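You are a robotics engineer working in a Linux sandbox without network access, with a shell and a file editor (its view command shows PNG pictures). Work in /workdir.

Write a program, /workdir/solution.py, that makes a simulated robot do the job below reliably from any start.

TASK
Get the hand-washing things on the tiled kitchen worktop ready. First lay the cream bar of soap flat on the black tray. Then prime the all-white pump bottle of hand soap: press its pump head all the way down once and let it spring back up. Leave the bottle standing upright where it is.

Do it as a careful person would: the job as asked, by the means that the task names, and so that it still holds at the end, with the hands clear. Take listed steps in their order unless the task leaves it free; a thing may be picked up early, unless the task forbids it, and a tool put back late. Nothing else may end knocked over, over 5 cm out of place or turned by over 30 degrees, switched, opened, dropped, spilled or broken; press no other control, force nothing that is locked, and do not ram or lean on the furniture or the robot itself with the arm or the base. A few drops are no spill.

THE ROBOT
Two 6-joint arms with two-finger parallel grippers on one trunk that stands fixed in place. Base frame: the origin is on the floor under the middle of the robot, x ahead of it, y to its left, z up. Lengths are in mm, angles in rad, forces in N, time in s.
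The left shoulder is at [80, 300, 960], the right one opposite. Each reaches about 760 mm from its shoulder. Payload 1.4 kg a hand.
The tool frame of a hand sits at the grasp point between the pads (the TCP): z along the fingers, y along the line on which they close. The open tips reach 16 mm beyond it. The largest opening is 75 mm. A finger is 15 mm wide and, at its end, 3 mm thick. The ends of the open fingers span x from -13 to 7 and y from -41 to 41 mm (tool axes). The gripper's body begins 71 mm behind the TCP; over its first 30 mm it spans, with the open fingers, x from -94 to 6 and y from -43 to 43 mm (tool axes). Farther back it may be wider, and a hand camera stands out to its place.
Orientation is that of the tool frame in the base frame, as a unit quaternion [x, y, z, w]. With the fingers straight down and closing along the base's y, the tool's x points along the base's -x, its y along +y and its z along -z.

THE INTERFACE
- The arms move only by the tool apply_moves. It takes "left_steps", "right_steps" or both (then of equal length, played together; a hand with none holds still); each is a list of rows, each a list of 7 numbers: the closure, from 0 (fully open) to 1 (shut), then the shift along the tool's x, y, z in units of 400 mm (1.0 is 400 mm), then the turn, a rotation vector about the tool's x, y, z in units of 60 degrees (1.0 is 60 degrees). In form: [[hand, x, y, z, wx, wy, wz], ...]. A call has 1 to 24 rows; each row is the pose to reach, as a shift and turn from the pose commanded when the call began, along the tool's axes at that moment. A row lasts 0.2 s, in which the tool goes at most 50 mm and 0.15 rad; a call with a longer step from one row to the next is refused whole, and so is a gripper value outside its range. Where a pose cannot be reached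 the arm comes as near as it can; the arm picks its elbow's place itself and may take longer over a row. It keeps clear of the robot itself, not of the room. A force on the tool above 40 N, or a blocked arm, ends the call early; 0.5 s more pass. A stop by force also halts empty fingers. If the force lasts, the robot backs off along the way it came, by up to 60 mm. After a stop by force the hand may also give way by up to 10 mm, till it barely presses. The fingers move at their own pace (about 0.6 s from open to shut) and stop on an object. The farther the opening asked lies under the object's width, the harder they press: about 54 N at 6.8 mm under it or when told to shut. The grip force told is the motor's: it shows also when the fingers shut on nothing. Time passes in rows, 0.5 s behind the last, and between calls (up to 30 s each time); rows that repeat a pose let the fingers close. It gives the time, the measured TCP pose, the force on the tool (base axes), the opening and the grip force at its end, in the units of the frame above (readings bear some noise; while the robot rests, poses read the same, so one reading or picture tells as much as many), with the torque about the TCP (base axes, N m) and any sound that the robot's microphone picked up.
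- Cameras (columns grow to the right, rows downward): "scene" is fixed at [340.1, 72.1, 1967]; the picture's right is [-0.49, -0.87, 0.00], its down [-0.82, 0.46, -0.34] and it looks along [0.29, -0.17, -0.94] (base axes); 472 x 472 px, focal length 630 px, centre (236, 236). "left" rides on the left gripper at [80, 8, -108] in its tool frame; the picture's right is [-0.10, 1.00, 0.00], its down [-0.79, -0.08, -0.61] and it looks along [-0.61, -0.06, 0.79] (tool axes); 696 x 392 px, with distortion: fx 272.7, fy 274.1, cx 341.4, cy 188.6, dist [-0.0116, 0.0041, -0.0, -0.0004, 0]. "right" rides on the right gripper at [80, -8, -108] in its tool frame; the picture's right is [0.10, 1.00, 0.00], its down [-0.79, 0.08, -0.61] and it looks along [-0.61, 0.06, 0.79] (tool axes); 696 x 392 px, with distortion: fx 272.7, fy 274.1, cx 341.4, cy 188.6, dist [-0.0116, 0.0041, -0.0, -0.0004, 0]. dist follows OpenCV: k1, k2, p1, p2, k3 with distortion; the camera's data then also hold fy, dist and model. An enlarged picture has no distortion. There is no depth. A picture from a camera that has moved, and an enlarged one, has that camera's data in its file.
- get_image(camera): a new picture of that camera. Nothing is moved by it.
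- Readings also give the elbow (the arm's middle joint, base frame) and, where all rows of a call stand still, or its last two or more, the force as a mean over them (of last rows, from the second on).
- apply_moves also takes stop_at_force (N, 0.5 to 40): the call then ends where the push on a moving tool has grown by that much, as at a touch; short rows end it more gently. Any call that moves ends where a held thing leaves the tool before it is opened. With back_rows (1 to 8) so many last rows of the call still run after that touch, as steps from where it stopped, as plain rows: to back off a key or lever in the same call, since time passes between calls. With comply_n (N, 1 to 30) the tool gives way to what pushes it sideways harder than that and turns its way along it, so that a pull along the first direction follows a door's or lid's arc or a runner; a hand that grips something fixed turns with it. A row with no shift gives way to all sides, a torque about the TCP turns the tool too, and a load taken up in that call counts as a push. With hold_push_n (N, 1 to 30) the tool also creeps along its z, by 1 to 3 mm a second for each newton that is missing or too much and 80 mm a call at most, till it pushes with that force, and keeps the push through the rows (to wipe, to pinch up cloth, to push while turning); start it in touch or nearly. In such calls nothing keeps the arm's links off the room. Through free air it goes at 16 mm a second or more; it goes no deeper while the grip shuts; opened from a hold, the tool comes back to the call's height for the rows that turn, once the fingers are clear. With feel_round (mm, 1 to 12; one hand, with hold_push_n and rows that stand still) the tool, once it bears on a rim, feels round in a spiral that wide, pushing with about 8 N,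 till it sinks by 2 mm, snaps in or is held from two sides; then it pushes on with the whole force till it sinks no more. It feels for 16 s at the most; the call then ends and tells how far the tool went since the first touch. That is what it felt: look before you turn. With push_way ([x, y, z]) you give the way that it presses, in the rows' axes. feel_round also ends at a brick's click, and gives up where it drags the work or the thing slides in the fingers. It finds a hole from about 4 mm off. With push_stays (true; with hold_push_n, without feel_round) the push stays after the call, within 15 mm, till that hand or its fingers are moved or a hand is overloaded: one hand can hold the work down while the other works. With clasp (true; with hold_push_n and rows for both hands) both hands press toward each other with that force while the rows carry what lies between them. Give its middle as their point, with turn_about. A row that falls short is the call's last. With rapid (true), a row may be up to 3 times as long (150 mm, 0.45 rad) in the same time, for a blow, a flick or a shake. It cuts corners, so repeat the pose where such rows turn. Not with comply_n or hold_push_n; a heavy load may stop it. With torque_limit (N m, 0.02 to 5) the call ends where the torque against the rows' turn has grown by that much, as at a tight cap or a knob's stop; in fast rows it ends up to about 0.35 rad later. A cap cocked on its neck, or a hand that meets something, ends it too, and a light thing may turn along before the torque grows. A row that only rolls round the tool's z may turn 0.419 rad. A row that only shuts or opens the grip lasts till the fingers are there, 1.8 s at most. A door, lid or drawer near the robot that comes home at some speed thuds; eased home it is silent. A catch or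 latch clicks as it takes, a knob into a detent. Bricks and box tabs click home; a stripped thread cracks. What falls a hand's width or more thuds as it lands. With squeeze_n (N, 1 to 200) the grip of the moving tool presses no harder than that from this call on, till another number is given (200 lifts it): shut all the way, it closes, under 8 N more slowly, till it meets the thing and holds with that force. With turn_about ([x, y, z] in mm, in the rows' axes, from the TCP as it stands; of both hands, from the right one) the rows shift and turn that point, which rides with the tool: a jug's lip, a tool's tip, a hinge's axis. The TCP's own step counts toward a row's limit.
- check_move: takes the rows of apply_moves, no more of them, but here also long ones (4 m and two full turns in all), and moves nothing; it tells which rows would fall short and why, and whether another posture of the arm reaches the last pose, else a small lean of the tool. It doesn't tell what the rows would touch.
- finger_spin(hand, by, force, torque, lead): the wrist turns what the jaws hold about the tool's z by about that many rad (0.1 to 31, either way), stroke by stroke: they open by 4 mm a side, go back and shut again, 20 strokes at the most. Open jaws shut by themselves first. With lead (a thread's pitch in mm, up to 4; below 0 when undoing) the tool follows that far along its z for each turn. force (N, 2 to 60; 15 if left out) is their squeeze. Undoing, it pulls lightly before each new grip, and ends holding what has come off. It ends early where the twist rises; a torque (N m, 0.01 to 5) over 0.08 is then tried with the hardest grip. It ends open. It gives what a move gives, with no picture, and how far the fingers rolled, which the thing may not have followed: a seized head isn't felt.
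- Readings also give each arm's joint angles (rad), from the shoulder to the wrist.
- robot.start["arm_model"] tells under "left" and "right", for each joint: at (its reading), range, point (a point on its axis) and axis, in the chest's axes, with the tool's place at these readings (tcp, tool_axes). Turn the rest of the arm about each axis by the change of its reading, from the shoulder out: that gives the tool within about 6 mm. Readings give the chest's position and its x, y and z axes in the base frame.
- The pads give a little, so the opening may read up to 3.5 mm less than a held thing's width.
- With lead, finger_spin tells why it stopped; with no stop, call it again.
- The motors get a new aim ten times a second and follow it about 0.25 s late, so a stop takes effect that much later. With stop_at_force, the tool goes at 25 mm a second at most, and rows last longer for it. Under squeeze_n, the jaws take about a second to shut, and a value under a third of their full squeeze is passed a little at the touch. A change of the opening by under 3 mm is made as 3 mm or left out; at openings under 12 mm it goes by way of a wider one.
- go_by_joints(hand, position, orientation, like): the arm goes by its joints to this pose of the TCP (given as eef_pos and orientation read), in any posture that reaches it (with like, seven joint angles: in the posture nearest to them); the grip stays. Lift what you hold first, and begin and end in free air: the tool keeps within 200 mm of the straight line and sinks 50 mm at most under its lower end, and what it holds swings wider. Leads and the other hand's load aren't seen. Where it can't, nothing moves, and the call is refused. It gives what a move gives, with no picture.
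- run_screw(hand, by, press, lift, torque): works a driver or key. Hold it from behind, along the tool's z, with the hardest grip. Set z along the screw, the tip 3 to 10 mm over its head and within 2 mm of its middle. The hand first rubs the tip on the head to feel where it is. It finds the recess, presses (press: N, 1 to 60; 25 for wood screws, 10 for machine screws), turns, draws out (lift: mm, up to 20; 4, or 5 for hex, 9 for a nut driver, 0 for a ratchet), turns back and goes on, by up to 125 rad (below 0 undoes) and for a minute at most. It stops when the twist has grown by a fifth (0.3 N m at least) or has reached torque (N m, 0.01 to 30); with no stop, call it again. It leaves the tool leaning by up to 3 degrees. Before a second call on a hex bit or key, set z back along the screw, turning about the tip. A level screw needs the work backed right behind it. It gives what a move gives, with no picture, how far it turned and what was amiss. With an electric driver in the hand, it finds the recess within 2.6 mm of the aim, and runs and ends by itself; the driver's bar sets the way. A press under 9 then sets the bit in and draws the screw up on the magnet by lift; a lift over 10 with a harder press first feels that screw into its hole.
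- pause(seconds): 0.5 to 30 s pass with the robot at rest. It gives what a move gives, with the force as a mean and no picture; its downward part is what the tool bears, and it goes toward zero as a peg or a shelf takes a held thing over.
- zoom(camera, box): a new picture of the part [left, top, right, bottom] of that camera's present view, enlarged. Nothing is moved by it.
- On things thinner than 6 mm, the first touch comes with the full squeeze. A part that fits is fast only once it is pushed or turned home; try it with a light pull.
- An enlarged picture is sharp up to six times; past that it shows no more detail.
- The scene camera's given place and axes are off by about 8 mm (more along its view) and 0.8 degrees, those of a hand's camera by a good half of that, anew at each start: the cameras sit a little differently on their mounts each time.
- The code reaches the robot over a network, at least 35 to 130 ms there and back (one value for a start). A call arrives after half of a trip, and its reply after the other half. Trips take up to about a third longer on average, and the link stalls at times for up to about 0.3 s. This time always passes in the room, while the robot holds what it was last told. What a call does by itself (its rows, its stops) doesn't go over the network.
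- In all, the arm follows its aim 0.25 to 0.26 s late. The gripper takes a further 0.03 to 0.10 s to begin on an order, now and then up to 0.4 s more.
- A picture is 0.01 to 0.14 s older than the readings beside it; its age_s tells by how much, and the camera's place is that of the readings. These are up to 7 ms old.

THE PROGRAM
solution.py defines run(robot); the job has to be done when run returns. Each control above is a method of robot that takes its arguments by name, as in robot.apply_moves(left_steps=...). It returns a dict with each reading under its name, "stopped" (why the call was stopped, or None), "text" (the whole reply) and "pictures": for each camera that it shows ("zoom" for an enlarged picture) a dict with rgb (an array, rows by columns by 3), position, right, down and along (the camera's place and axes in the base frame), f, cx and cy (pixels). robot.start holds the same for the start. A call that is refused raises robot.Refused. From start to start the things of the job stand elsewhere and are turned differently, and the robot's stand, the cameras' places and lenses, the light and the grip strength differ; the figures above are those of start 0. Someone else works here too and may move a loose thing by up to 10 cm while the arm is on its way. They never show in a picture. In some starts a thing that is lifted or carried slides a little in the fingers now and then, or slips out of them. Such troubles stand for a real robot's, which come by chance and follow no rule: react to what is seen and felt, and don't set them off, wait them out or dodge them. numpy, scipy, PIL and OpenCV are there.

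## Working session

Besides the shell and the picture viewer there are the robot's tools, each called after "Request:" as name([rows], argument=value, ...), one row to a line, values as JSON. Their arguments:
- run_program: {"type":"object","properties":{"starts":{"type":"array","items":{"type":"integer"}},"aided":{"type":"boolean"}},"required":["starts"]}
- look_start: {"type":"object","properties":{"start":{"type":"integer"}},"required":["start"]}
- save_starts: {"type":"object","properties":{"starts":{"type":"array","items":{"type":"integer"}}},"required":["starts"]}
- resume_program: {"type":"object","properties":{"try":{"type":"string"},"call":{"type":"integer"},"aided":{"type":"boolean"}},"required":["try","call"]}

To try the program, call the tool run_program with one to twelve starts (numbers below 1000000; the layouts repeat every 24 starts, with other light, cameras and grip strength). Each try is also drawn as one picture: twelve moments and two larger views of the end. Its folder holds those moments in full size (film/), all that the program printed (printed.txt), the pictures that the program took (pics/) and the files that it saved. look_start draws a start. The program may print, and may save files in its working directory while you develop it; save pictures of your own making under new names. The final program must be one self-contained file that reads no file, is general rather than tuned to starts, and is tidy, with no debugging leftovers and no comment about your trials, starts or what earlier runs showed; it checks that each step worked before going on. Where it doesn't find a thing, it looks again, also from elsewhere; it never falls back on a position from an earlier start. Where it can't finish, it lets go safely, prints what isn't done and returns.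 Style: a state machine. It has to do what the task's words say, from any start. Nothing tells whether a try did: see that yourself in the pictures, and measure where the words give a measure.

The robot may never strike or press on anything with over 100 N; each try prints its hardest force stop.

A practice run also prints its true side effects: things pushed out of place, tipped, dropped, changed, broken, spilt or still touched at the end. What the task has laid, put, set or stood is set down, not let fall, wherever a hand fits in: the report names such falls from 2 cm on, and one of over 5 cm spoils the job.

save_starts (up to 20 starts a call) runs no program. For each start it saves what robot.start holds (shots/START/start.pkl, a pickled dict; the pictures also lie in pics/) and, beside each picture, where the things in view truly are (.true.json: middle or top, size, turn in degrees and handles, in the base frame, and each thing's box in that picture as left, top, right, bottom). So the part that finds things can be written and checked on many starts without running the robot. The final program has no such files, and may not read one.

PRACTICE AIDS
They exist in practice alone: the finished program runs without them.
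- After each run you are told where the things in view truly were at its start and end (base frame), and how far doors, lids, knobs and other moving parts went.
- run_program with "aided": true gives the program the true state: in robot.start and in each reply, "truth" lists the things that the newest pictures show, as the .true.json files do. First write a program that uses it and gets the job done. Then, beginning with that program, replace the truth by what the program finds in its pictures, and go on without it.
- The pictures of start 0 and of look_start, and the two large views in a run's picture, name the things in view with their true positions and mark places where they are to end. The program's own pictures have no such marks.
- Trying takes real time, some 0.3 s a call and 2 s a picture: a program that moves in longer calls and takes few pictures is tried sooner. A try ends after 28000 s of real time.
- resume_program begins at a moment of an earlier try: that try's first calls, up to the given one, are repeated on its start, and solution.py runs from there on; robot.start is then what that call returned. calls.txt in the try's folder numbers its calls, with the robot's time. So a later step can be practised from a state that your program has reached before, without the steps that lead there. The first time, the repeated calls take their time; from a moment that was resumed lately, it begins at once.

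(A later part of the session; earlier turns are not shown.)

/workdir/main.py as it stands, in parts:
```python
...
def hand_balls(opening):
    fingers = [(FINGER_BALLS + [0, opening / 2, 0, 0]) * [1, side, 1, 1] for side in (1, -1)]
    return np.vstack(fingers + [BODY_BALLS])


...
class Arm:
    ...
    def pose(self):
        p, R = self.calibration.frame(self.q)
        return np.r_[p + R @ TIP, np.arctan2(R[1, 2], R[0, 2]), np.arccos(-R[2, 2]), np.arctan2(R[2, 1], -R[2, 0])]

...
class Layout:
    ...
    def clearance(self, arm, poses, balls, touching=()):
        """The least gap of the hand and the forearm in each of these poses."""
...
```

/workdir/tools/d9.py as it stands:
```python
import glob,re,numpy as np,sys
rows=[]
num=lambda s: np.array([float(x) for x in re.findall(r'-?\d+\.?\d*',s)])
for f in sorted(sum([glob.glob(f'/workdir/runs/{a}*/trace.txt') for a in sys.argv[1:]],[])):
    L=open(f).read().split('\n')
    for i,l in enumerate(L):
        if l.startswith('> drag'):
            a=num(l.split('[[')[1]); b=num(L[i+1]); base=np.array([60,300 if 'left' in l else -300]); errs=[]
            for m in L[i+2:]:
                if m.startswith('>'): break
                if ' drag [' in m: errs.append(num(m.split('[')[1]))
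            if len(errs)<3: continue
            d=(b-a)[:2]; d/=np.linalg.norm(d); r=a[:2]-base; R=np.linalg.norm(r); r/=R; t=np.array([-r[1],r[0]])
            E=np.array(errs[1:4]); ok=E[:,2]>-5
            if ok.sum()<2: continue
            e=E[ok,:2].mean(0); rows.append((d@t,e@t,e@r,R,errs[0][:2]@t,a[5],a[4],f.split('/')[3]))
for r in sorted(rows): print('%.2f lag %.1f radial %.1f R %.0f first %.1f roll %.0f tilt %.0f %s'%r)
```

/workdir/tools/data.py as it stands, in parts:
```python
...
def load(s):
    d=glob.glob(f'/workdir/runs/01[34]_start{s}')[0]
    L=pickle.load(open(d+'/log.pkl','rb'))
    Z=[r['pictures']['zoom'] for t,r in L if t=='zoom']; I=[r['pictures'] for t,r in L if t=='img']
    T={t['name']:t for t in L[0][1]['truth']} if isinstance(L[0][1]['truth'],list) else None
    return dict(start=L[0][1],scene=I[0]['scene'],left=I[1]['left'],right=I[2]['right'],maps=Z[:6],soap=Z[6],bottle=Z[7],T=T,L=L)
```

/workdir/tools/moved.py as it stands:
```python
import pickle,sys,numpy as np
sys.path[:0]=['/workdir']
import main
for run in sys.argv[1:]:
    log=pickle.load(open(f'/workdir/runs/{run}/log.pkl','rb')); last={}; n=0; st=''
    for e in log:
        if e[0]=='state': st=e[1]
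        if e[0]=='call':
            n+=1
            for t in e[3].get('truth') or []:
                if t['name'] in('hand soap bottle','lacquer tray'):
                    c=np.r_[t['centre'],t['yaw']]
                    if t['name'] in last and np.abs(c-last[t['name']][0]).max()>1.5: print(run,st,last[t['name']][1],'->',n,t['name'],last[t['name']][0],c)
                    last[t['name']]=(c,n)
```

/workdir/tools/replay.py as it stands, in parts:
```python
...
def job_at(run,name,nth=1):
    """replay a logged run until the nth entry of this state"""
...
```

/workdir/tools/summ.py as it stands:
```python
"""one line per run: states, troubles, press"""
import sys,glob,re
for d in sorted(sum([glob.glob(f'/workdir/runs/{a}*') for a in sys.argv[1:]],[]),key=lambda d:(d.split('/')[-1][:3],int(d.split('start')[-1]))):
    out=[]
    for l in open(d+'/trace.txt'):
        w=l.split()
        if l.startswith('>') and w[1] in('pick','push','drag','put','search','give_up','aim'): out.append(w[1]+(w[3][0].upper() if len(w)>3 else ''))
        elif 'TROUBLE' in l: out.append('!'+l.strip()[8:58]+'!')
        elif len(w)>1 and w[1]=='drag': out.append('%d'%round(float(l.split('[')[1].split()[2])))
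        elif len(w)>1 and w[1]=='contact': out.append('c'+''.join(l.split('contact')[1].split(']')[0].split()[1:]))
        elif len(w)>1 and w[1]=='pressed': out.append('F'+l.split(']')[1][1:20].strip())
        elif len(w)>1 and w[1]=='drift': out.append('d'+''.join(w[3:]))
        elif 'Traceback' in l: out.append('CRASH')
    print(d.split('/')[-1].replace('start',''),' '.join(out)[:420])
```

Request:
run_program(starts=[2409,2433,2481,2417,2418,2419,2420,2421,2422,2423], aided=true)

```text
start 2409: the program ran to its end; ended at 250 s after 206 calls; force stops 0; side effects: none; picture: runs/060_start2409/film.png
truly, at the start (base frame, mm): bar of soap middle [769.0, -13.0, 892.0], turned -118.0 degrees; hand soap pump middle [645.0, -206.0, 1050.0], slid to -0.0 (shut 0.0, open 13.0); left burner knob middle [507.0, -430.0, 780.0], turned to -0.0 degrees (shut 0.0, open 150.0); rear burner knob middle [507.0, -430.0, 700.0], turned to -0.0 degrees (shut 0.0, open 150.0); lacquer tray middle [644.0, -248.0, 889.0], turned 88.0 degrees; hand soap bottle middle [645.0, -198.0, 957.0], turned -1.0 degrees; chopstick drawer middle [702.0, -61.0, 767.0], slid to 0.0 (shut 0.0, open 400.0); right sink cupboard door middle [523.0, 448.0, 505.0], turned to 0.0 degrees (shut 0.0, open 100.0); fish grill drawer middle [602.0, -655.0, 704.0], slid to 0.0 (shut 0.0, open 320.0)
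truly, at the end (base frame, mm): bar of soap middle [620.0, -296.0, 897.0], turned -168.0 degrees; tea tray top [644.0, -248.0, 885.0], turned 89.0 degrees; hand soap pump middle [645.0, -206.0, 1050.0], slid to -0.0 (shut 0.0, open 13.0); left burner knob middle [507.0, -430.0, 780.0], turned to -0.0 degrees (shut 0.0, open 150.0); lacquer tray middle [644.0, -248.0, 889.0], turned 89.0 degrees; hand soap bottle middle [646.0, -198.0, 957.0], turned -1.0 degrees; rear burner knob middle [507.0, -430.0, 700.0], turned to -0.0 degrees (shut 0.0, open 150.0)
truly, parts that move: hand soap pump slides from 0 (shut) to 13 (open) mm: -0 at the start, -0 to 1.5 on the way, -0 at the end; left burner knob turns from 0 (shut) to 150 (open) degrees: -0 at the start, -0 to -0 on the way, -0 at the end; rear burner knob turns from 0 (shut) to 150 (open) degrees: -0 at the start, -0 to -0 on the way, -0 at the end; chopstick drawer slides from 0 (shut) to 400 (open) mm: 0 at the start, 0 to 0 on the way, 0 at the end; right sink cupboard door turns from 0 (shut) to 100 (open) degrees: 0 at the start, 0 to 0 on the way, 0 at the end; fish grill drawer slides from 0 (shut) to 320 (open) mm: 0 at the start, 0 to 0 on the way, 0 at the end
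drag: the finger has slipped off the soap

start 2433: the program ran to its end; ended at 96 s after 99 calls; force stops 0; side effects: none; picture: runs/060_start2433/film.png
truly, at the start (base frame, mm): bar of soap middle [769.0, -13.0, 892.0], turned -118.0 degrees; hand soap pump middle [645.0, -206.0, 1050.0], slid to -0.0 (shut 0.0, open 13.0); left burner knob middle [507.0, -430.0, 780.0], turned to 0.0 degrees (shut 0.0, open 150.0); rear burner knob middle [507.0, -430.0, 700.0], turned to 0.0 degrees (shut 0.0, open 150.0); lacquer tray middle [644.0, -248.0, 889.0], turned 88.0 degrees; hand soap bottle middle [645.0, -198.0, 957.0], turned -1.0 degrees; chopstick drawer middle [702.0, -61.0, 767.0], slid to 0.0 (shut 0.0, open 400.0); right sink cupboard door middle [523.0, 448.0, 505.0], turned to 0.0 degrees (shut 0.0, open 100.0); fish grill drawer middle [602.0, -655.0, 704.0], slid to 0.0 (shut 0.0, open 320.0)
truly, at the end (base frame, mm): bar of soap middle [824.0, 21.0, 892.0], turned -119.0 degrees; tea tray top [644.0, -248.0, 885.0], turned 88.0 degrees; hand soap pump middle [645.0, -206.0, 1050.0], slid to -0.0 (shut 0.0, open 13.0); left burner knob middle [507.0, -430.0, 780.0], turned to 0.0 degrees (shut 0.0, open 150.0); lacquer tray middle [644.0, -248.0, 889.0], turned 88.0 degrees; hand soap bottle middle [645.0, -198.0, 957.0], turned -1.0 degrees; rear burner knob middle [507.0, -430.0, 700.0], turned to 0.0 degrees (shut 0.0, open 150.0)
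truly, parts that move: hand soap pump slides from 0 (shut) to 13 (open) mm: -0 at the start, -0 to -0 on the way, -0 at the end; left burner knob turns from 0 (shut) to 150 (open) degrees: 0 at the start, 0 to 0 on the way, 0 at the end; rear burner knob turns from 0 (shut) to 150 (open) degrees: 0 at the start, 0 to 0 on the way, 0 at the end; chopstick drawer slides from 0 (shut) to 400 (open) mm: 0 at the start, 0 to 0 on the way, 0 at the end; right sink cupboard door turns from 0 (shut) to 100 (open) degrees: 0 at the start, 0 to 0 on the way, 0 at the end; fish grill drawer slides from 0 (shut) to 320 (open) mm: 0 at the start, 0 to 0 on the way, 0 at the end
drag: the soap has been moved
choose: the soap is out of reach
choose: the soap is out of reach
choose: the soap is out of reach
Not done: the soap is not known to lie flat on the tray.
Not done: the pump is not known to be primed.

start 2481: the program ran to its end; ended at 263 s after 210 calls; force stops 0; side effects: none; picture: runs/060_start2481/film.png
truly, at the start (base frame, mm): bar of soap middle [769.0, -13.0, 892.0], turned -118.0 degrees; hand soap pump middle [645.0, -206.0, 1050.0], slid to -0.0 (shut 0.0, open 13.0); left burner knob middle [507.0, -430.0, 780.0], turned to -0.0 degrees (shut 0.0, open 150.0); rear burner knob middle [507.0, -430.0, 700.0], turned to 0.0 degrees (shut 0.0, open 150.0); lacquer tray middle [644.0, -248.0, 889.0], turned 88.0 degrees; hand soap bottle middle [645.0, -198.0, 957.0], turned -1.0 degrees; chopstick drawer middle [702.0, -61.0, 767.0], slid to 0.0 (shut 0.0, open 400.0); right sink cupboard door middle [523.0, 448.0, 505.0], turned to 0.0 degrees (shut 0.0, open 100.0); fish grill drawer middle [602.0, -655.0, 704.0], slid to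 0.0 (shut 0.0, open 320.0)
truly, at the end (base frame, mm): bar of soap middle [630.0, -300.0, 897.0], turned -170.0 degrees; tea tray top [644.0, -248.0, 885.0], turned 89.0 degrees; hand soap pump middle [645.0, -206.0, 1050.0], slid to -0.0 (shut 0.0, open 13.0); left burner knob middle [507.0, -430.0, 780.0], turned to -0.0 degrees (shut 0.0, open 150.0); lacquer tray middle [644.0, -248.0, 889.0], turned 89.0 degrees; hand soap bottle middle [645.0, -198.0, 957.0], turned -1.0 degrees; rear burner knob middle [507.0, -430.0, 700.0], turned to 0.0 degrees (shut 0.0, open 150.0)
truly, parts that move: hand soap pump slides from 0 (shut) to 13 (open) mm: -0 at the start, -0 to 2.3 on the way, -0 at the end; left burner knob turns from 0 (shut) to 150 (open) degrees: -0 at the start, -0 to -0 on the way, -0 at the end; rear burner knob turns from 0 (shut) to 150 (open) degrees: 0 at the start, 0 to 0 on the way, 0 at the end; chopstick drawer slides from 0 (shut) to 400 (open) mm: 0 at the start, 0 to 0 on the way, 0 at the end; right sink cupboard door turns from 0 (shut) to 100 (open) degrees: 0 at the start, 0 to 0 on the way, 0 at the end; fish grill drawer slides from 0 (shut) to 320 (open) mm: 0 at the start, 0 to 0 on the way, 0 at the end
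drag: the finger has slipped off the soap

start 2417: the program ran to its end; ended at 130 s after 103 calls; force stops 0; side effects: none; picture: runs/060_start2417/film.png
truly, at the start (base frame, mm): bar of soap middle [576.0, 88.0, 892.0], turned 91.0 degrees; tea tray top [783.0, -122.0, 885.0], turned -117.0 degrees; hand soap pump middle [764.0, -159.0, 1050.0], slid to -0.0 (shut 0.0, open 13.0); left burner knob middle [507.0, -480.0, 780.0], turned to 0.0 degrees (shut 0.0, open 150.0); rear burner knob middle [507.0, -480.0, 700.0], turned to 0.0 degrees (shut 0.0, open 150.0); chopstick drawer middle [702.0, -111.0, 767.0], slid to 0.0 (shut 0.0, open 400.0); hand soap bottle middle [760.0, -166.0, 957.0], turned 153.0 degrees; right sink cupboard door middle [523.0, 398.0, 505.0], turned to 0.0 degrees (shut 0.0, open 100.0); lacquer tray middle [783.0, -122.0, 889.0], turned -117.0 degrees
truly, at the end (base frame, mm): bar of soap middle [697.0, -195.0, 897.0], turned -31.0 degrees; tea tray top [783.0, -122.0, 885.0], turned -117.0 degrees; hand soap pump middle [764.0, -159.0, 1050.0], slid to -0.0 (shut 0.0, open 13.0); left burner knob middle [507.0, -480.0, 780.0], turned to 0.0 degrees (shut 0.0, open 150.0); rear burner knob middle [507.0, -480.0, 700.0], turned to 0.0 degrees (shut 0.0, open 150.0); hand soap bottle middle [760.0, -166.0, 957.0], turned 153.0 degrees
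truly, parts that move: hand soap pump slides from 0 (shut) to 13 (open) mm: -0 at the start, -0 to 1.1 on the way, -0 at the end; left burner knob turns from 0 (shut) to 150 (open) degrees: 0 at the start, 0 to 0 on the way, 0 at the end; rear burner knob turns from 0 (shut) to 150 (open) degrees: 0 at the start, 0 to 0 on the way, 0 at the end; chopstick drawer slides from 0 (shut) to 400 (open) mm: 0 at the start, 0 to 0 on the way, 0 at the end; right sink cupboard door turns from 0 (shut) to 100 (open) degrees: 0 at the start, 0 to 0 on the way, 0 at the end

start 2418: the program ran to its end; ended at 266 s after 192 calls; force stops 0; side effects: none; picture: runs/060_start2418/film.png
truly, at the start (base frame, mm): bar of soap middle [627.0, -74.0, 892.0], turned -48.0 degrees; tea tray top [653.0, -277.0, 886.0], turned -177.0 degrees; hand soap pump middle [612.0, -279.0, 1051.0], slid to -0.0 (shut 0.0, open 13.0); left burner knob middle [507.0, -430.0, 780.0], turned to -0.0 degrees (shut 0.0, open 150.0); hand soap bottle middle [603.0, -280.0, 958.0], turned 93.0 degrees; rear burner knob middle [507.0, -430.0, 700.0], turned to -0.0 degrees (shut 0.0, open 150.0); lacquer tray middle [653.0, -277.0, 890.0], turned -177.0 degrees; chopstick drawer middle [702.0, -61.0, 767.0], slid to 0.0 (shut 0.0, open 400.0); right sink cupboard door middle [523.0, 448.0, 505.0], turned to 0.0 degrees (shut 0.0, open 100.0); fish grill drawer middle [602.0, -655.0, 704.0], slid to 0.0 (shut 0.0, open 320.0)
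truly, at the end (base frame, mm): bar of soap middle [570.0, -337.0, 898.0], turned -5.0 degrees; tea tray top [653.0, -277.0, 886.0], turned -177.0 degrees; hand soap pump middle [612.0, -279.0, 1051.0], slid to -0.0 (shut 0.0, open 13.0); hand soap bottle middle [603.0, -280.0, 958.0], turned 93.0 degrees; left burner knob middle [507.0, -430.0, 780.0], turned to -0.0 degrees (shut 0.0, open 150.0); lacquer tray middle [653.0, -277.0, 890.0], turned -177.0 degrees; rear burner knob middle [507.0, -430.0, 700.0], turned to -0.0 degrees (shut 0.0, open 150.0)
truly, parts that move: hand soap pump slides from 0 (shut) to 13 (open) mm: -0 at the start, -0 to 1.5 on the way, -0 at the end; left burner knob turns from 0 (shut) to 150 (open) degrees: -0 at the start, -0 to -0 on the way, -0 at the end; rear burner knob turns from 0 (shut) to 150 (open) degrees: -0 at the start, -0 to -0 on the way, -0 at the end; chopstick drawer slides from 0 (shut) to 400 (open) mm: 0 at the start, 0 to 0 on the way, 0 at the end; right sink cupboard door turns from 0 (shut) to 100 (open) degrees: 0 at the start, 0 to 0 on the way, 0 at the end; fish grill drawer slides from 0 (shut) to 320 (open) mm: 0 at the start, 0 to 0 on the way, 0 at the end
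pick: the soap has been moved
carry: the right arm stopped in row 9 (right hand): the held thing left the tool; the commanded pose is now the measured one

start 2419: the program ran to its end; ended at 190 s after 164 calls; force stops 0; side effects: none; picture: runs/060_start2419/film.png
truly, at the start (base frame, mm): bar of soap middle [681.0, 184.0, 894.0], turned -147.0 degrees; tea tray top [659.0, -89.0, 886.0], turned 153.0 degrees; hand soap pump middle [622.0, -70.0, 1051.0], slid to -0.0 (shut 0.0, open 13.0); left burner knob middle [507.0, -430.0, 780.0], turned to -0.0 degrees (shut 0.0, open 150.0); rear burner knob middle [507.0, -430.0, 700.0], turned to -0.0 degrees (shut 0.0, open 150.0); hand soap bottle middle [615.0, -67.0, 958.0], turned 63.0 degrees; lacquer tray middle [659.0, -89.0, 890.0], turned 153.0 degrees; chopstick drawer middle [702.0, -61.0, 767.0], slid to 0.0 (shut 0.0, open 400.0); right sink cupboard door middle [523.0, 448.0, 505.0], turned to 0.0 degrees (shut 0.0, open 100.0); fish grill drawer middle [602.0, -655.0, 704.0], slid to 0.0 (shut 0.0, open 320.0)
truly, at the end (base frame, mm): bar of soap middle [723.0, -148.0, 897.0], turned -154.0 degrees; tea tray top [659.0, -89.0, 886.0], turned 153.0 degrees; hand soap pump middle [622.0, -70.0, 1051.0], slid to -0.0 (shut 0.0, open 13.0); left burner knob middle [507.0, -430.0, 780.0], turned to -0.0 degrees (shut 0.0, open 150.0); rear burner knob middle [507.0, -430.0, 700.0], turned to -0.0 degrees (shut 0.0, open 150.0); hand soap bottle middle [615.0, -67.0, 958.0], turned 63.0 degrees; lacquer tray middle [659.0, -89.0, 890.0], turned 153.0 degrees
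truly, parts that move: hand soap pump slides from 0 (shut) to 13 (open) mm: -0 at the start, -0 to 1.8 on the way, -0 at the end; left burner knob turns from 0 (shut) to 150 (open) degrees: -0 at the start, -0 to -0 on the way, -0 at the end; rear burner knob turns from 0 (shut) to 150 (open) degrees: -0 at the start, -0 to -0 on the way, -0 at the end; chopstick drawer slides from 0 (shut) to 400 (open) mm: 0 at the start, 0 to 0 on the way, 0 at the end; right sink cupboard door turns from 0 (shut) to 100 (open) degrees: 0 at the start, 0 to 0 on the way, 0 at the end; fish grill drawer slides from 0 (shut) to 320 (open) mm: 0 at the start, 0 to 0 on the way, 0 at the end

start 2420: the program ran to its end; ended at 174 s after 131 calls; force stops 0; side effects: none; picture: runs/060_start2420/film.png
truly, at the start (base frame, mm): bar of soap middle [691.0, 161.0, 892.0], turned 72.0 degrees; tea tray top [709.0, -28.0, 885.0], turned 12.0 degrees; hand soap pump middle [750.0, -19.0, 1050.0], slid to -0.0 (shut 0.0, open 13.0); left burner knob middle [507.0, -430.0, 780.0], turned to 0.0 degrees (shut 0.0, open 150.0); rear burner knob middle [507.0, -430.0, 700.0], turned to -0.0 degrees (shut 0.0, open 150.0); chopstick drawer middle [702.0, -61.0, 767.0], slid to 0.0 (shut 0.0, open 400.0); lacquer tray middle [709.0, -28.0, 889.0], turned 12.0 degrees; right sink cupboard door middle [523.0, 448.0, 505.0], turned to 0.0 degrees (shut 0.0, open 100.0); fish grill drawer middle [602.0, -655.0, 704.0], slid to 0.0 (shut 0.0, open 320.0)
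truly, at the end (base frame, mm): bar of soap middle [620.0, 0.0, 897.0], turned 23.0 degrees; tea tray top [709.0, -28.0, 885.0], turned 12.0 degrees; hand soap pump middle [750.0, -19.0, 1050.0], slid to -0.0 (shut 0.0, open 13.0); left burner knob middle [507.0, -430.0, 780.0], turned to 0.0 degrees (shut 0.0, open 150.0); rear burner knob middle [507.0, -430.0, 700.0], turned to -0.0 degrees (shut 0.0, open 150.0)
truly, parts that move: hand soap pump slides from 0 (shut) to 13 (open) mm: -0 at the start, -0 to 2.3 on the way, -0 at the end; left burner knob turns from 0 (shut) to 150 (open) degrees: 0 at the start, 0 to 0 on the way, 0 at the end; rear burner knob turns from 0 (shut) to 150 (open) degrees: -0 at the start, -0 to -0 on the way, -0 at the end; chopstick drawer slides from 0 (shut) to 400 (open) mm: 0 at the start, 0 to 0 on the way, 0 at the end; right sink cupboard door turns from 0 (shut) to 100 (open) degrees: 0 at the start, 0 to 0 on the way, 0 at the end; fish grill drawer slides from 0 (shut) to 320 (open) mm: 0 at the start, 0 to 0 on the way, 0 at the end

start 2421: the program ran to its end; ended at 207 s after 163 calls; force stops 0; side effects: none; picture: runs/060_start2421/film.png
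truly, at the start (base frame, mm): bar of soap middle [626.0, 120.0, 892.0], turned -63.0 degrees; tea tray top [633.0, -220.0, 886.0], turned -155.0 degrees; hand soap pump middle [596.0, -238.0, 1051.0], slid to -0.0 (shut 0.0, open 13.0); left burner knob middle [507.0, -430.0, 780.0], turned to 0.0 degrees (shut 0.0, open 150.0); hand soap bottle middle [588.0, -241.0, 958.0], turned 115.0 degrees; lacquer tray middle [633.0, -220.0, 890.0], turned -155.0 degrees; rear burner knob middle [507.0, -430.0, 700.0], turned to 0.0 degrees (shut 0.0, open 150.0); chopstick drawer middle [702.0, -61.0, 767.0], slid to 0.0 (shut 0.0, open 400.0); right sink cupboard door middle [523.0, 448.0, 505.0], turned to 0.0 degrees (shut 0.0, open 100.0); fish grill drawer middle [602.0, -655.0, 704.0], slid to 0.0 (shut 0.0, open 320.0)
truly, at the end (base frame, mm): bar of soap middle [687.0, -156.0, 897.0], turned -27.0 degrees; tea tray top [633.0, -220.0, 886.0], turned -155.0 degrees; hand soap pump middle [596.0, -238.0, 1051.0], slid to -0.0 (shut 0.0, open 13.0); hand soap bottle middle [589.0, -241.0, 958.0], turned 115.0 degrees; left burner knob middle [507.0, -430.0, 780.0], turned to 0.0 degrees (shut 0.0, open 150.0); lacquer tray middle [633.0, -220.0, 890.0], turned -155.0 degrees; rear burner knob middle [507.0, -430.0, 700.0], turned to 0.0 degrees (shut 0.0, open 150.0)
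truly, parts that move: hand soap pump slides from 0 (shut) to 13 (open) mm: -0 at the start, -0 to 1.9 on the way, -0 at the end; left burner knob turns from 0 (shut) to 150 (open) degrees: 0 at the start, 0 to 0 on the way, 0 at the end; rear burner knob turns from 0 (shut) to 150 (open) degrees: 0 at the start, 0 to 0 on the way, 0 at the end; chopstick drawer slides from 0 (shut) to 400 (open) mm: 0 at the start, 0 to 0 on the way, 0 at the end; right sink cupboard door turns from 0 (shut) to 100 (open) degrees: 0 at the start, 0 to 0 on the way, 0 at the end; fish grill drawer slides from 0 (shut) to 320 (open) mm: 0 at the start, 0 to 0 on the way, 0 at the end

start 2422: the program ran to its end; ended at 173 s after 127 calls; force stops 0; side effects: none; picture: runs/060_start2422/film.png
truly, at the start (base frame, mm): bar of soap middle [688.0, 101.0, 892.0], turned -12.0 degrees; tea tray top [794.0, -136.0, 885.0], turned -77.0 degrees; hand soap pump middle [804.0, -177.0, 1050.0], slid to -0.0 (shut 0.0, open 13.0); left burner knob middle [507.0, -480.0, 780.0], turned to -0.0 degrees (shut 0.0, open 150.0); rear burner knob middle [507.0, -480.0, 700.0], turned to -0.0 degrees (shut 0.0, open 150.0); chopstick drawer middle [702.0, -111.0, 767.0], slid to 0.0 (shut 0.0, open 400.0); right sink cupboard door middle [523.0, 398.0, 505.0], turned to 0.0 degrees (shut 0.0, open 100.0); lacquer tray middle [794.0, -136.0, 889.0], turned -77.0 degrees; hand soap bottle middle [806.0, -185.0, 957.0], turned -166.0 degrees
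truly, at the end (base frame, mm): bar of soap middle [746.0, -106.0, 897.0], turned 15.0 degrees; tea tray top [794.0, -136.0, 885.0], turned -77.0 degrees; hand soap pump middle [804.0, -177.0, 1050.0], slid to -0.0 (shut 0.0, open 13.0); left burner knob middle [507.0, -480.0, 780.0], turned to -0.0 degrees (shut 0.0, open 150.0); rear burner knob middle [507.0, -480.0, 700.0], turned to -0.0 degrees (shut 0.0, open 150.0)
truly, parts that move: hand soap pump slides from 0 (shut) to 13 (open) mm: -0 at the start, -0 to 1.2 on the way, -0 at the end; left burner knob turns from 0 (shut) to 150 (open) degrees: -0 at the start, -0 to -0 on the way, -0 at the end; rear burner knob turns from 0 (shut) to 150 (open) degrees: -0 at the start, -0 to -0 on the way, -0 at the end; chopstick drawer slides from 0 (shut) to 400 (open) mm: 0 at the start, 0 to 0 on the way, 0 at the end; right sink cupboard door turns from 0 (shut) to 100 (open) degrees: 0 at the start, 0 to 0 on the way, 0 at the end

start 2423: the program ran to its end; ended at 178 s after 139 calls; force stops 0; side effects: none; picture: runs/060_start2423/film.png
truly, at the start (base frame, mm): bar of soap middle [635.0, 108.0, 892.0], turned -119.0 degrees; tea tray top [670.0, -145.0, 886.0], turned 8.0 degrees; hand soap pump middle [712.0, -139.0, 1051.0], slid to -0.0 (shut 0.0, open 13.0); left burner knob middle [507.0, -430.0, 780.0], turned to -0.0 degrees (shut 0.0, open 150.0); rear burner knob middle [507.0, -430.0, 700.0], turned to -0.0 degrees (shut 0.0, open 150.0); lacquer tray middle [670.0, -145.0, 890.0], turned 8.0 degrees; hand soap bottle middle [720.0, -138.0, 957.0], turned -82.0 degrees; chopstick drawer middle [702.0, -61.0, 767.0], slid to 0.0 (shut 0.0, open 400.0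); right sink cupboard door middle [523.0, 448.0, 505.0], turned to 0.0 degrees (shut 0.0, open 100.0); fish grill drawer middle [602.0, -655.0, 704.0], slid to 0.0 (shut 0.0, open 320.0)
truly, at the end (base frame, mm): bar of soap middle [589.0, -110.0, 898.0], turned -179.0 degrees; tea tray top [670.0, -145.0, 886.0], turned 8.0 degrees; hand soap pump middle [712.0, -139.0, 1051.0], slid to -0.0 (shut 0.0, open 13.0); left burner knob middle [507.0, -430.0, 780.0], turned to -0.0 degrees (shut 0.0, open 150.0); rear burner knob middle [507.0, -430.0, 700.0], turned to -0.0 degrees (shut 0.0, open 150.0); lacquer tray middle [670.0, -145.0, 890.0], turned 8.0 degrees; hand soap bottle middle [720.0, -138.0, 957.0], turned -82.0 degrees
truly, parts that move: hand soap pump slides from 0 (shut) to 13 (open) mm: -0 at the start, -0 to 2.2 on the way, -0 at the end; left burner knob turns from 0 (shut) to 150 (open) degrees: -0 at the start, -0 to -0 on the way, -0 at the end; rear burner knob turns from 0 (shut) to 150 (open) degrees: -0 at the start, -0 to -0 on the way, -0 at the end; chopstick drawer slides from 0 (shut) to 400 (open) mm: 0 at the start, 0 to 0 on the way, 0 at the end; right sink cupboard door turns from 0 (shut) to 100 (open) degrees: 0 at the start, 0 to 0 on the way, 0 at the end; fish grill drawer slides from 0 (shut) to 320 (open) mm: 0 at the start, 0 to 0 on the way, 0 at the end
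```

```bash
cd /workdir && python3 tools/summ.py 060; python3 tools/moved.py 060_start24{09,81,17,18,19,20,21,22,23}; cd tools; python3 d9.py 060; python3 - <<'E'
import pickle,sys,numpy as np
sys.path[:0]=['/workdir']
import main
log=pickle.load(open('/workdir/runs/060_start2433/log.pkl','rb')); n=0
for e in log:
    if e[0]=='call':
        n+=1; r=e[3]
        if 52<n<70: print(n,e[1],r.get('right_eef_pos'),[t['centre'] for t in r.get('truth') or [] if t['name']=='bar of soap'])
E
grep -E '^> drag|^ \[|soap \[.*tray| drag \[' ../runs/060_start2409/trace.txt | sed 's/tray.*| true/true/' | cut -c1-90 | head -30
```

```text
060_2409 dragR -2 -2 -2 -11 !the finger has slipped off the soap! dragR -2 -2 -2 -2 -2 -3 -3 -2 pickR putR aim c0.7,-11.4 F24.22 None d0.4,-1.2]
060_2417 pickR putR aim c-0.2,-11.2 F19.22 None d0.3,0.6]
060_2418 pickL !the soap has been moved! pickL putL pickR !the right arm stopped in row 9 (right hand): the h! pickR putR aim c1.1,-15.4 F24.04 None d-0.0,-0.6]
060_2419 pickL putL pickR putR aim c-1.3,-14.0 F25.0 None d0.0,-0.9]
060_2420 dragL 3 3 2 2 2 2 2 pickR putR aim c0.3,4.6 F17.67 None d-0.2,1.2]
060_2421 pickL putL pickR putR aim c1.3,-18.2 F24.92 None d-0.2,-0.0]
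060_2422 pickL putL pickR putR aim c-0.0,-1.2 F17.97 None d-0.3,0.4]
060_2423 dragR 0 1 0 0 -1 -1 pickR putR aim c-1.3,-8.4 F22.32 None d-0.2,-0.1]
060_2433 dragR !the soap has been moved! !the soap is out of reach! !the soap is out of reach! !the soap is out of reach! give_up
060_2481 dragR -3 -4 -3 -11 !the finger has slipped off the soap! dragR -3 -3 -3 -4 -4 -3 -3 -3 pickR putR aim c-0.8,-14.2 F23.91 None d-0.3,-1.4]
-0.35 lag 1.9 radial 4.4 R 678 first -1.2 roll 84 tilt 56 060_start2420
-0.22 lag 2.4 radial 2.5 R 761 first -1.2 roll -84 tilt 64 060_start2423
0.49 lag -1.7 radial 1.4 R 751 first 2.7 roll 84 tilt 72 060_start2481
0.49 lag -0.8 radial 1.1 R 753 first 3.2 roll 84 tilt 72 060_start2481
0.51 lag -0.0 radial 1.8 R 772 first 3.7 roll 84 tilt 72 060_start2409
0.51 lag -2.7 radial 1.7 R 770 first 3.2 roll 84 tilt 68 060_start2409
53 zoom None [[769.0, -13.0, 892.0]]
54 zoom None [[769.0, -13.0, 892.0]]
55 zoom None [[769.0, -13.0, 892.0]]
56 apply_moves [368.6, -354.8, 999.0] [[769.0, -13.0, 892.0]]
57 apply_moves [474.7, -235.7, 973.0] [[769.0, -13.0, 892.0]]
58 zoom None [[769.0, -13.0, 892.0]]
59 apply_moves [530.9, -177.0, 958.3] [[769.0, -13.0, 892.0]]
60 zoom None [[769.0, -13.0, 892.0]]
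61 apply_moves [586.4, -117.3, 947.9] [[769.0, -13.0, 892.0]]
62 zoom None [[769.0, -13.0, 892.0]]
63 apply_moves [660.2, -36.5, 931.9] [[769.0, -13.0, 892.0]]
64 zoom None [[769.0, -13.0, 892.0]]
65 apply_moves [743.9, 1.9, 932.4] [[824.0, 21.0, 892.0]]
66 zoom None [[824.0, 21.0, 892.0]]
67 apply_moves [764.2, -46.2, 930.7] [[824.0, 21.0, 892.0]]
68 zoom None [[824.0, 21.0, 892.0]]
69 get_image None [[824.0, 21.0, 892.0]]
   soap [775.7   7.3  62.4] true [ 769.  -13.  892. -118.    0.] [ 644. -248.  889.   88. 
   soap [774.9   7.6  63.1] true [ 769.  -13.  892. -118.    0.] [ 644. -248.  889.   88. 
> drag 55 right  [[781.9 -27.4 905.1  -6.7  72.   84. ]
 [624.4   0.4 905.1  -6.7  72.   84. ]]
    75 drag [-2.9  2.9 -1.6  0.3 -0.8 -0.7]
    76 drag [ 2.2 -0.6 -1.8  0.3  0.   0.3]
    77 drag [ 1.2  1.8 -2.2  0.2 -0.2  0.2]
    78 drag [ -1.    1.7 -11.3   0.8  -1.6  -2.1]
   soap [766.8   7.6  55.3] true [ 761.  -13.  892. -124.    0.] [ 644. -248.  889.   89. 
> drag 91 right  [[778.9 -24.4 903.3  -1.5  68.   84. ]
 [621.3   3.4 903.3  -1.5  68.   84. ]]
    109 drag [-2.3  2.5 -1.8  0.1 -0.5 -0.3]
    110 drag [ 2.6 -1.3 -2.2  0.1  0.2  0.5]
    111 drag [ 2.5 -2.  -1.6  0.1  0.2  0.2]
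    112 drag [ 2.5 -2.4 -1.5  0.2  0.1  0.5]
    113 drag [ 2.5 -2.2 -2.3 -0.2  0.2  0. ]
    114 drag [ 3.  -1.3 -2.6 -0.1 -0.1  0.2]
    115 drag [ 1.9 -0.5 -2.6  0.3  0.   0.3]
    116 drag [ 2.4 -0.6 -2.3 -0.   0.   0.2]
   soap [624.6  36.1  35.9] true [ 619.   16.  892. -144.    0.] [ 644. -248.  889.   89. 
   soap [ 625.5 -274.7   11. ] true [ 620. -296.  897. -168.    0.] [ 644. -248.  889.   8
   soap [ 625.8 -274.5   10.8] true [ 620. -296.  897. -168.    0.] [ 644. -248.  889.   8
```

View /workdir/runs/060_start2433/film.png

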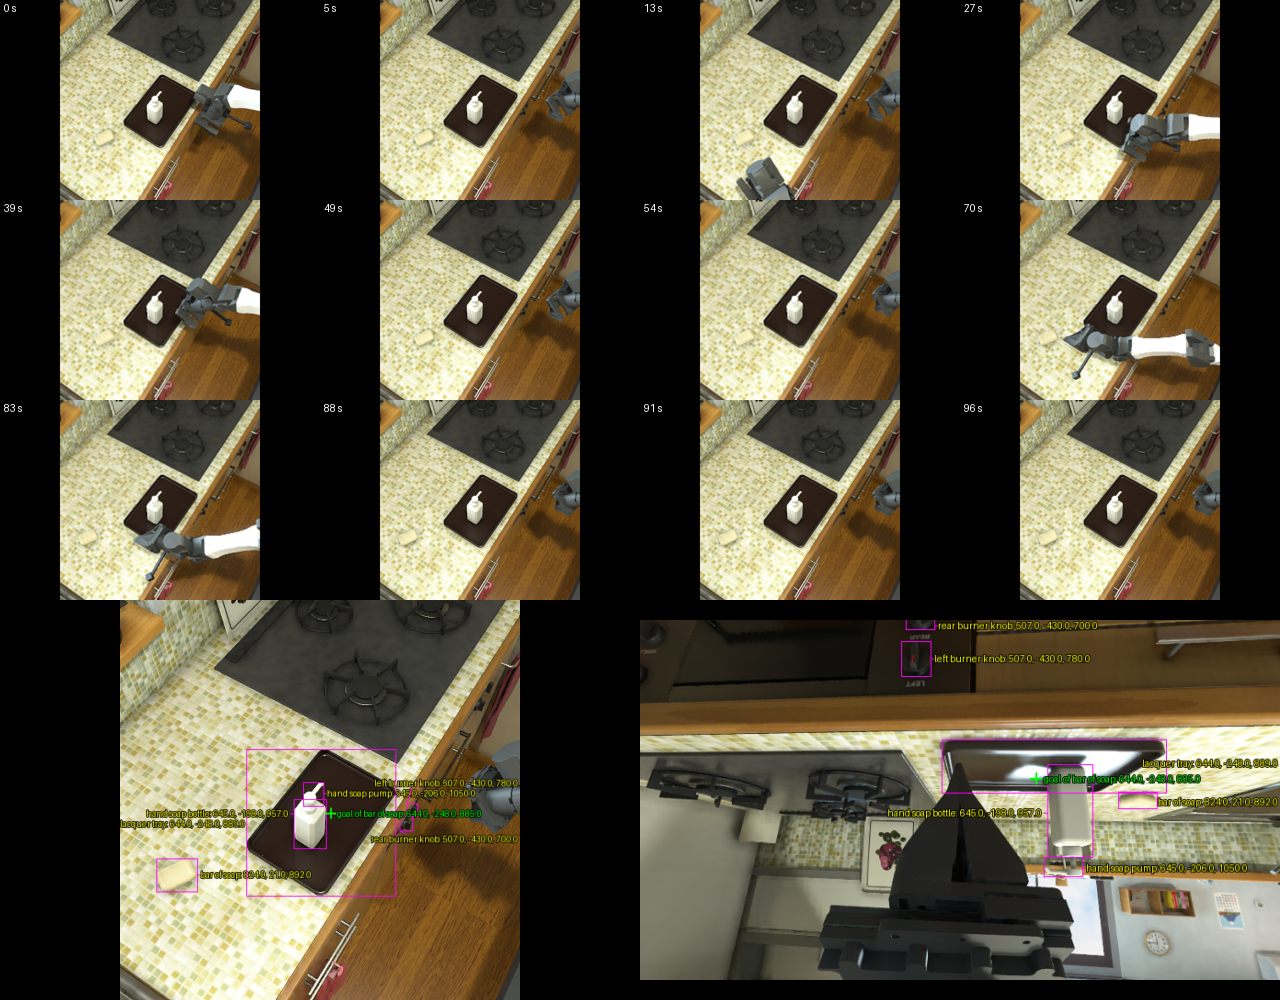

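```bash
cd /workdir/tools && sed -n '/> drag/,/> survey/p' ../runs/060_start2433/trace.txt | cut -c1-150 | head -24; cat > d10.py <<'E'
from replay import *
j=job_at('060_start2433','recover'); a=j.arms[1]; L=j.layout
log=pickle.load(open('/workdir/runs/060_start2433/log.pkl','rb')); n=0
for e in log:
    if e[0]=='call': n+=1; last=e
    if e[0]=='send' and n in(63,65):
        print('call',n,'force',last[3]['right_force'],last[3]['text'][-160:].replace('\n',' | '))
        for q in [e[2],*e[4],e[5]]:
            a.q=q; P=a.pose(); print(P*P6,'gap to soap %.1f'%(4+L.clearance(a,P,hand_balls(0),['top','floor','rim','bottle','pump'])))
print(L.soap*D)
E
python3 d10.py
```

```text
> drag 55 right  [[784.2 -27.7 905.1  -7.   72.   84. ]
 [626.6   0.1 905.1  -7.   72.   84. ]]
   grip 56 right 1 0.0
    58 watch [-0.1  0.1 -0. ] 0.69 1.0
    58       [-0.  -0.2  0.2] 0.99 0.68
    60 watch [0.1 0.  0. ] 0.69 0.85
    60       [-0.1 -0.2 -0.1] 0.99 0.68
    62 watch [ 0.2  0.1 -0.2] 0.7 0.83
    62       [ 0.1 -0.5  0. ] 0.99 0.68
    64 watch [ 0.   0.3 -0.1] 0.72 0.81
    64       [ 0.1 -0.7  0.2] 0.99 0.66
    66 watch [ 0.   0.6 -0.1] 0.74 0.72
    66       [ 0.1 -0.3 -0.8] 0.99 0.68
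   settle 67 [-0.9 -0.6 -1.6] -> [-0.9 -0.6 -1.6  0.1 -0.1  0.2] 0
    68 watch [ 0.1  0.7 -0.1] 0.76 0.58
    68       [ 0.1 -0.1 -1.1] 0.99 0.68
   look 69 right True pose [783.4 -28.7 928.4  -6.8  71.6  83.8] moved [ 0.1 -0.4 -0.1  0.  -0.3 -0.4] 1.4s
    70 soap [ 3.9  4.9 -8.6] -0.89 0.77
  TROUBLE the soap has been moved
> recover 70 right 
> survey 75  
call 63 force [-5.5, -2.9, 1.1] ght joints allow a turn about the tool's z of: [0.349, -3.665] | chest position: [0.1, 0.1, 959.9] | chest axes: [[1.0, 0.0, 0.0], [0.0, 1.0, 0.0], [0.0, 0.0, 1.0]]
[603.4 -96.4 942.3  -4.3  62.9  63.2] gap to soap 165.3
[613.8 -85.6 939.4  -4.1  64.   65.6] gap to soap 150.8
[628.7 -70.  937.2  -3.9  65.8  69.7] gap to soap 130.9
[643.4 -54.  934.3  -3.6  67.6  73.8] gap to soap 111.4
[658.  -38.1 931.4  -3.3  69.4  77.9] gap to soap 92.9
[672.6 -22.2 928.5  -3.1  71.1  82. ] gap to soap 75.8
[679.8 -14.2 927.1  -2.9  72.   84. ] gap to soap 68.1
[679.8 -14.2 927.1  -2.9  72.   84. ] gap to soap 68.1
[678.8 -16.9 930.6  -2.8  71.7  83.9] gap to soap 70.6
call 65 force [-7.6, -3.9, 1.1] ght joints allow a turn about the tool's z of: [0.349, -0.349] | chest position: [0.1, 0.1, 959.9] | chest axes: [[1.0, 0.0, 0.0], [0.0, 1.0, 0.0], [0.0, 0.0, 1.0]]
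[678.8 -16.9 930.6  -2.8  71.7  83.9] gap to soap 70.6
[688.  -11.  923.5  -3.1  71.3  83.2] gap to soap 59.2
[704.7  -5.5 923.3  -3.1  71.3  83.3] gap to soap 44.7
[717.   -1.5 923.2  -3.1  71.2  83.3] gap to soap 35.3
[726.1   2.3 923.1  -3.1  71.2  83.3] gap to soap 29.9
[733.    5.4 923.   -3.1  71.2  83.3] gap to soap 26.6
[738.5   7.9 923.   -3.1  71.2  83.2] gap to soap 24.1
[743.    9.9 923.   -3.1  71.2  83.2] gap to soap 22.3
[746.6  11.5 922.9  -3.1  71.2  83.2] gap to soap 20.9
[749.6  12.9 922.9  -3.1  71.2  83.2] gap to soap 19.9
[752.1  14.  922.9  -3.1  71.2  83.2] gap to soap 19.1
[754.3  15.  922.9  -3.1  71.2  83.2] gap to soap 18.5
[756.1  15.8 922.9  -3.1  71.2  83.2] gap to soap 18.0
[757.7  16.5 922.9  -3.1  71.2  83.2] gap to soap 17.7
[759.   17.1 922.8  -3.1  71.2  83.2] gap to soap 17.3
[760.2  17.6 922.8  -3.1  71.2  83.2] gap to soap 17.1
[761.2  18.1 922.8  -3.1  71.2  83.2] gap to soap 16.9
[762.2  18.5 922.8  -3.1  71.2  83.2] gap to soap 16.7
[762.9  18.9 922.8  -3.1  71.2  83.2] gap to soap 16.6
[763.7  19.2 922.8  -3.1  71.2  83.2] gap to soap 16.5
[764.4  19.5 922.8  -3.1  71.2  83.2] gap to soap 16.4
[764.7  19.7 922.8  -3.1  71.2  83.2] gap to soap 16.3
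[764.7  19.7 922.8  -3.1  71.2  83.2] gap to soap 16.3
[763.   21.6 931.   -2.9  71.9  84. ] gap to soap 24.9
[776.5   4.5  61.4]
```

```bash
cd /workdir && cat exp_hold.py; for s in 6 2 18 21; do echo == $s; sed -n '/> touch/,$p' runs/056_start$s/trace.txt | cut -c1-230 | head -24; done; ls runs/060_start2422 runs/060_start2422/film; tail -12 runs/060_start2422/calls.txt | cut -c1-150
```

```text
import sys
sys.path.insert(0,'/workdir')
import dev,main
from main import *
def exp(robot):
    J=Job(robot); J.prepare(); J.survey(); J.calibrate(); J.survey(); J.aim()
    arm,head=J.arm,J.pump.head; k=arm.kinematics
    side=np.sign(J.goal[3]-k.bearing(head)) or 1
    swing,tilt,beyond=combinations(side*np.arange(50,90,1),np.arange(88,95,2),[26,30])
    contact=np.c_[np.full(len(tilt),UNDERSIDE),0*tilt,TIP[2]-beyond]
    heading=k.bearing(head)+swing*DEG
    poses=poses_at(head+apply(attitude(heading,tilt*DEG),TIP-contact),heading,tilt*DEG)
    q=arm.readings(poses); ok=(k.slack(q)>0.04)&(J.layout.clearance(arm,raised(poses,-13),hand_balls(8),['pump'])>0)
    w=np.where(ok,np.abs(k.give(q,1.0,contact)).max(1),9); i=w.argmin()
    dev.say('plan',swing[i],tilt[i],beyond[i],0.15/w[i],np.degrees(q[i]))
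    J.goal=poses[i]-np.r_[head,0,0,0]
    arm.move(J.over_pump(0,18),stride=10); arm.settle(J.over_pump(0,18),3); J.pump.sight(arm.picture())
    J.touch(); touch,contact=arm.pose(),J.pump.contact
    for F in (5,8,11,13,15,17,19,21,23):
        sunk=arm.readings(raised(touch,-min(F-TOUCH_FORCE,PUMP_STROKE-1)))
        aim=sunk+k.give(sunk,-F,contact)
        stopped=arm.send(np.linspace(arm.aim,aim,4)[[1,2,3,3,3]])
        r=robot.last; T=robot.truth
        dev.say('HOLD F',F,'pump',T['hand soap pump']['now'],'tilt',T['hand soap bottle']['tilt'],'dz %.1f'%(arm.pose()-touch)[2],'force',r[arm.hand+'_force'],'err',np.round(arm.aim-arm.q,3).tolist(),(stopped or '')[:40])
        if stopped: break
    if not stopped: arm.bear_down(touch,TOUCH_FORCE,8)
    arm.rise(raised(touch,25))
def run(robot):
    dev.run(robot,exp)
== 6
> touch 71 right 
    73 touch [-0.3  0.1 -4.5 -0.2 -0.2 -0.6] 71.04
    74 pump [ 0.3 -1.  -1.2] 0.54
    74 contact [7.0, -0.5, -12.9] [7.0, 0.0, -10.0]
HOLD F 5 pump 2.7 tilt 0 dz -1.9 force [0.5, -0.3, 5.3] err [-0.002, 0.029, 0.02, 0.057, 0.021, 0.016] 
HOLD F 8 pump 5.1 tilt 0 dz -5.9 force [0.1, -0.4, 8.4] err [0.0, 0.054, 0.032, 0.026, 0.037, -0.029] 
HOLD F 11 pump 8.8 tilt 0 dz -10.6 force [-0.4, 1.0, 10.7] err [0.0, 0.082, 0.039, -0.009, 0.061, -0.086] 
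HOLD F 13 pump 8.6 tilt 0 dz -10.7 force [-0.3, -0.7, 11.3] err [0.0, 0.101, 0.034, 0.029, 0.086, -0.075] 
HOLD F 15 pump 10.7 tilt 0 dz -13.0 force [-0.8, 0.0, 11.8] err [0.001, 0.117, 0.039, 0.017, 0.106, -0.094] 
HOLD F 17 pump 12.2 tilt 0 dz -16.2 force [-0.7, 0.1, 14.7] err [0.001, 0.134, 0.042, -0.012, 0.122, -0.139] 
HOLD F 19 pump 12.2 tilt 0 dz -16.5 force [0.4, 2.3, 15.2] err [0.001, 0.146, 0.041, 0.027, 0.142, -0.121] 
HOLD F 21 pump 13.0 tilt 0 dz -18.5 force [-3.2, 0.7, 15.4] err [0.003, 0.163, 0.045, 0.007, 0.163, -0.147] 
HOLD F 23 pump 13.0 tilt 0 dz -19.0 force [-1.3, 2.7, 17.4] err [0.001, 0.166, 0.042, 0.094, 0.181, -0.096] 
== 2
> touch 62 right 
    64 touch [-2.4  0.  -2.3 -0.6 -0.5 -0.9] 28.52
    65 pump [-1.1 -1.  -0.2] 0.46
    65 contact [7.0, 0.4, -10.9] [7.0, 0.0, -10.0]
HOLD F 5 pump 1.6 tilt 0 dz -4.0 force [-4.8, -3.5, 3.4] err [-0.0, 0.035, 0.019, 0.034, 0.034, 0.001] 
HOLD F 8 pump 5.1 tilt 1 dz -8.3 force [2.4, 2.5, 8.3] err [-0.0, 0.075, -0.0, 0.026, 0.068, -0.045] 
HOLD F 11 pump 5.0 tilt 1 dz -8.3 force [2.5, 2.7, 8.6] err [-0.0, 0.098, 0.02, 0.038, 0.09, -0.045] 
HOLD F 13 pump 6.4 tilt 1 dz -9.6 force [1.6, 2.4, 10.0] err [0.003, 0.145, -0.011, -0.012, 0.108, -0.121] 
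HOLD F 15 pump 6.0 tilt 0 dz -10.7 force [-3.4, -0.7, 11.1] err [0.003, 0.159, -0.001, 0.006, 0.123, -0.106] 
HOLD F 17 pump 8.5 tilt 0 dz -12.0 force [3.1, 2.5, 13.2] err [0.003, 0.182, -0.008, 0.004, 0.141, -0.133] 
HOLD F 19 pump 8.3 tilt 0 dz -12.2 force [2.8, 3.6, 12.3] err [0.003, 0.205, -0.011, 0.003, 0.157, -0.152] 
HOLD F 21 pump 8.8 tilt 0 dz -14.4 force [-1.0, 1.7, 13.5] err [0.005, 0.227, -0.016, -0.006, 0.17, -0.178] 
HOLD F 23 pump 9.0 tilt 0 dz -13.6 force [-2.5, 0.4, 15.1] err [0.005, 0.238, -0.016, 0.061, 0.192, -0.141] 
== 18
> touch 63 right 
    65 touch [ 0.1  0.3 -2.2 -0.5 -0.4 -0.1] 65.77
    66 pump [ 1.6 -4.8  2.1] 0.56
    66 contact [7.0, -1.3, -10.3] [7.0, 0.0, -10.0]
HOLD F 5 pump 4.6 tilt 0 dz -4.6 force [0.2, 1.5, 5.1] err [0.002, 0.04, 0.011, -0.011, 0.035, -0.048] 
HOLD F 8 pump 4.5 tilt 0 dz -4.6 force [0.1, -0.1, 5.0] err [0.002, 0.063, 0.028, 0.002, 0.057, -0.049] 
HOLD F 11 pump 6.1 tilt 0 dz -5.8 force [4.8, 4.1, 7.2] err [0.003, 0.09, 0.038, 0.001, 0.082, -0.073] 
HOLD F 13 pump 7.6 tilt 0 dz -9.2 force [2.5, 1.9, 9.2] err [0.003, 0.118, 0.029, -0.034, 0.107, -0.12] 
HOLD F 15 pump 7.6 tilt 0 dz -9.2 force [1.7, 1.9, 9.4] err [0.003, 0.132, 0.039, -0.023, 0.121, -0.121] 
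HOLD F 17 pump 8.9 tilt 0 dz -11.5 force [1.6, 3.3, 10.6] err [0.005, 0.161, 0.046, -0.125, 0.134, -0.22] 
HOLD F 19 pump 8.9 tilt 0 dz -11.5 force [1.6, 2.8, 10.7] err [0.005, 0.173, 0.054, -0.109, 0.149, -0.221] 
HOLD F 21 pump 10.0 tilt 0 dz -13.3 force [0.3, 2.6, 12.4] err [0.005, 0.188, 0.054, -0.108, 0.17, -0.235] 
HOLD F 23 pump 11.6 tilt 0 dz -15.2 force [1.5, 3.3, 13.2] err [0.007, 0.201, 0.058, -0.099, 0.185, -0.248] 
== 21
> touch 68 right 
    70 touch [-1.5 -0.7 -4.4 -0.5 -0.4 -0.9] 76.25
    71 pump [-1.9  3.1 -3.1] 0.56
    71 contact [7.0, 1.2, -19.0] [7.0, -0.0, -14.0]
HOLD F 5 pump 1.9 tilt 0 dz -2.5 force [1.9, 0.3, 6.0] err [0.0, 0.033, 0.018, 0.032, 0.033, -0.01] 
HOLD F 8 pump 4.1 tilt 0 dz -7.1 force [-2.3, -2.7, 8.3] err [-0.003, 0.052, 0.027, 0.043, 0.054, -0.028] 
HOLD F 11 pump 6.5 tilt 0 dz -10.3 force [3.1, 2.2, 10.4] err [0.0, 0.083, 0.033, 0.006, 0.08, -0.088] 
HOLD F 13 pump 7.8 tilt 0 dz -13.6 force [2.6, 2.6, 12.2] err [0.004, 0.121, 0.03, -0.096, 0.106, -0.194] 
HOLD F 15 pump 7.8 tilt 0 dz -13.4 force [2.0, 1.3, 11.1] err [0.004, 0.135, 0.04, -0.083, 0.122, -0.195] 
HOLD F 17 pump 9.5 tilt 0 dz -16.6 force [3.0, 2.8, 13.7] err [0.004, 0.151, 0.038, -0.092, 0.149, -0.226] 
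HOLD F 19 pump 9.5 tilt 0 dz -16.6 force [1.7, 2.9, 13.1] err [0.004, 0.163, 0.046, -0.076, 0.164, -0.227] 
HOLD F 21 pump 10.1 tilt 0 dz -19.6 force [2.2, 2.0, 14.2] err [0.007, 0.194, 0.063, -0.216, 0.184, -0.35] 
HOLD F 23 pump 10.1 tilt 0 dz -19.6 force [3.4, 2.1, 14.9] err [0.007, 0.206, 0.071, -0.2, 0.2, -0.351] 
runs/060_start2422:
calls.txt
film
film.png
log.pkl
pics
printed.txt
solution.py
trace.txt

runs/060_start2422/film:
00_0s.png
01_11s.png
02_28s.png
03_41s.png
04_54s.png
05_76s.png
06_84s.png
07_104s.png
08_118s.png
09_137s.png
10_156s.png
11_173s.png
116 159.8 s apply_moves
117 165.1 s apply_moves
118 168.9 s apply_moves
119 169.8 s go_by_joints
120 169.9 s get_image
121 170.6 s zoom
122 170.8 s zoom
123 171.3 s zoom
124 171.6 s zoom
125 172.0 s zoom
126 172.3 s zoom
127 172.7 s zoom
```

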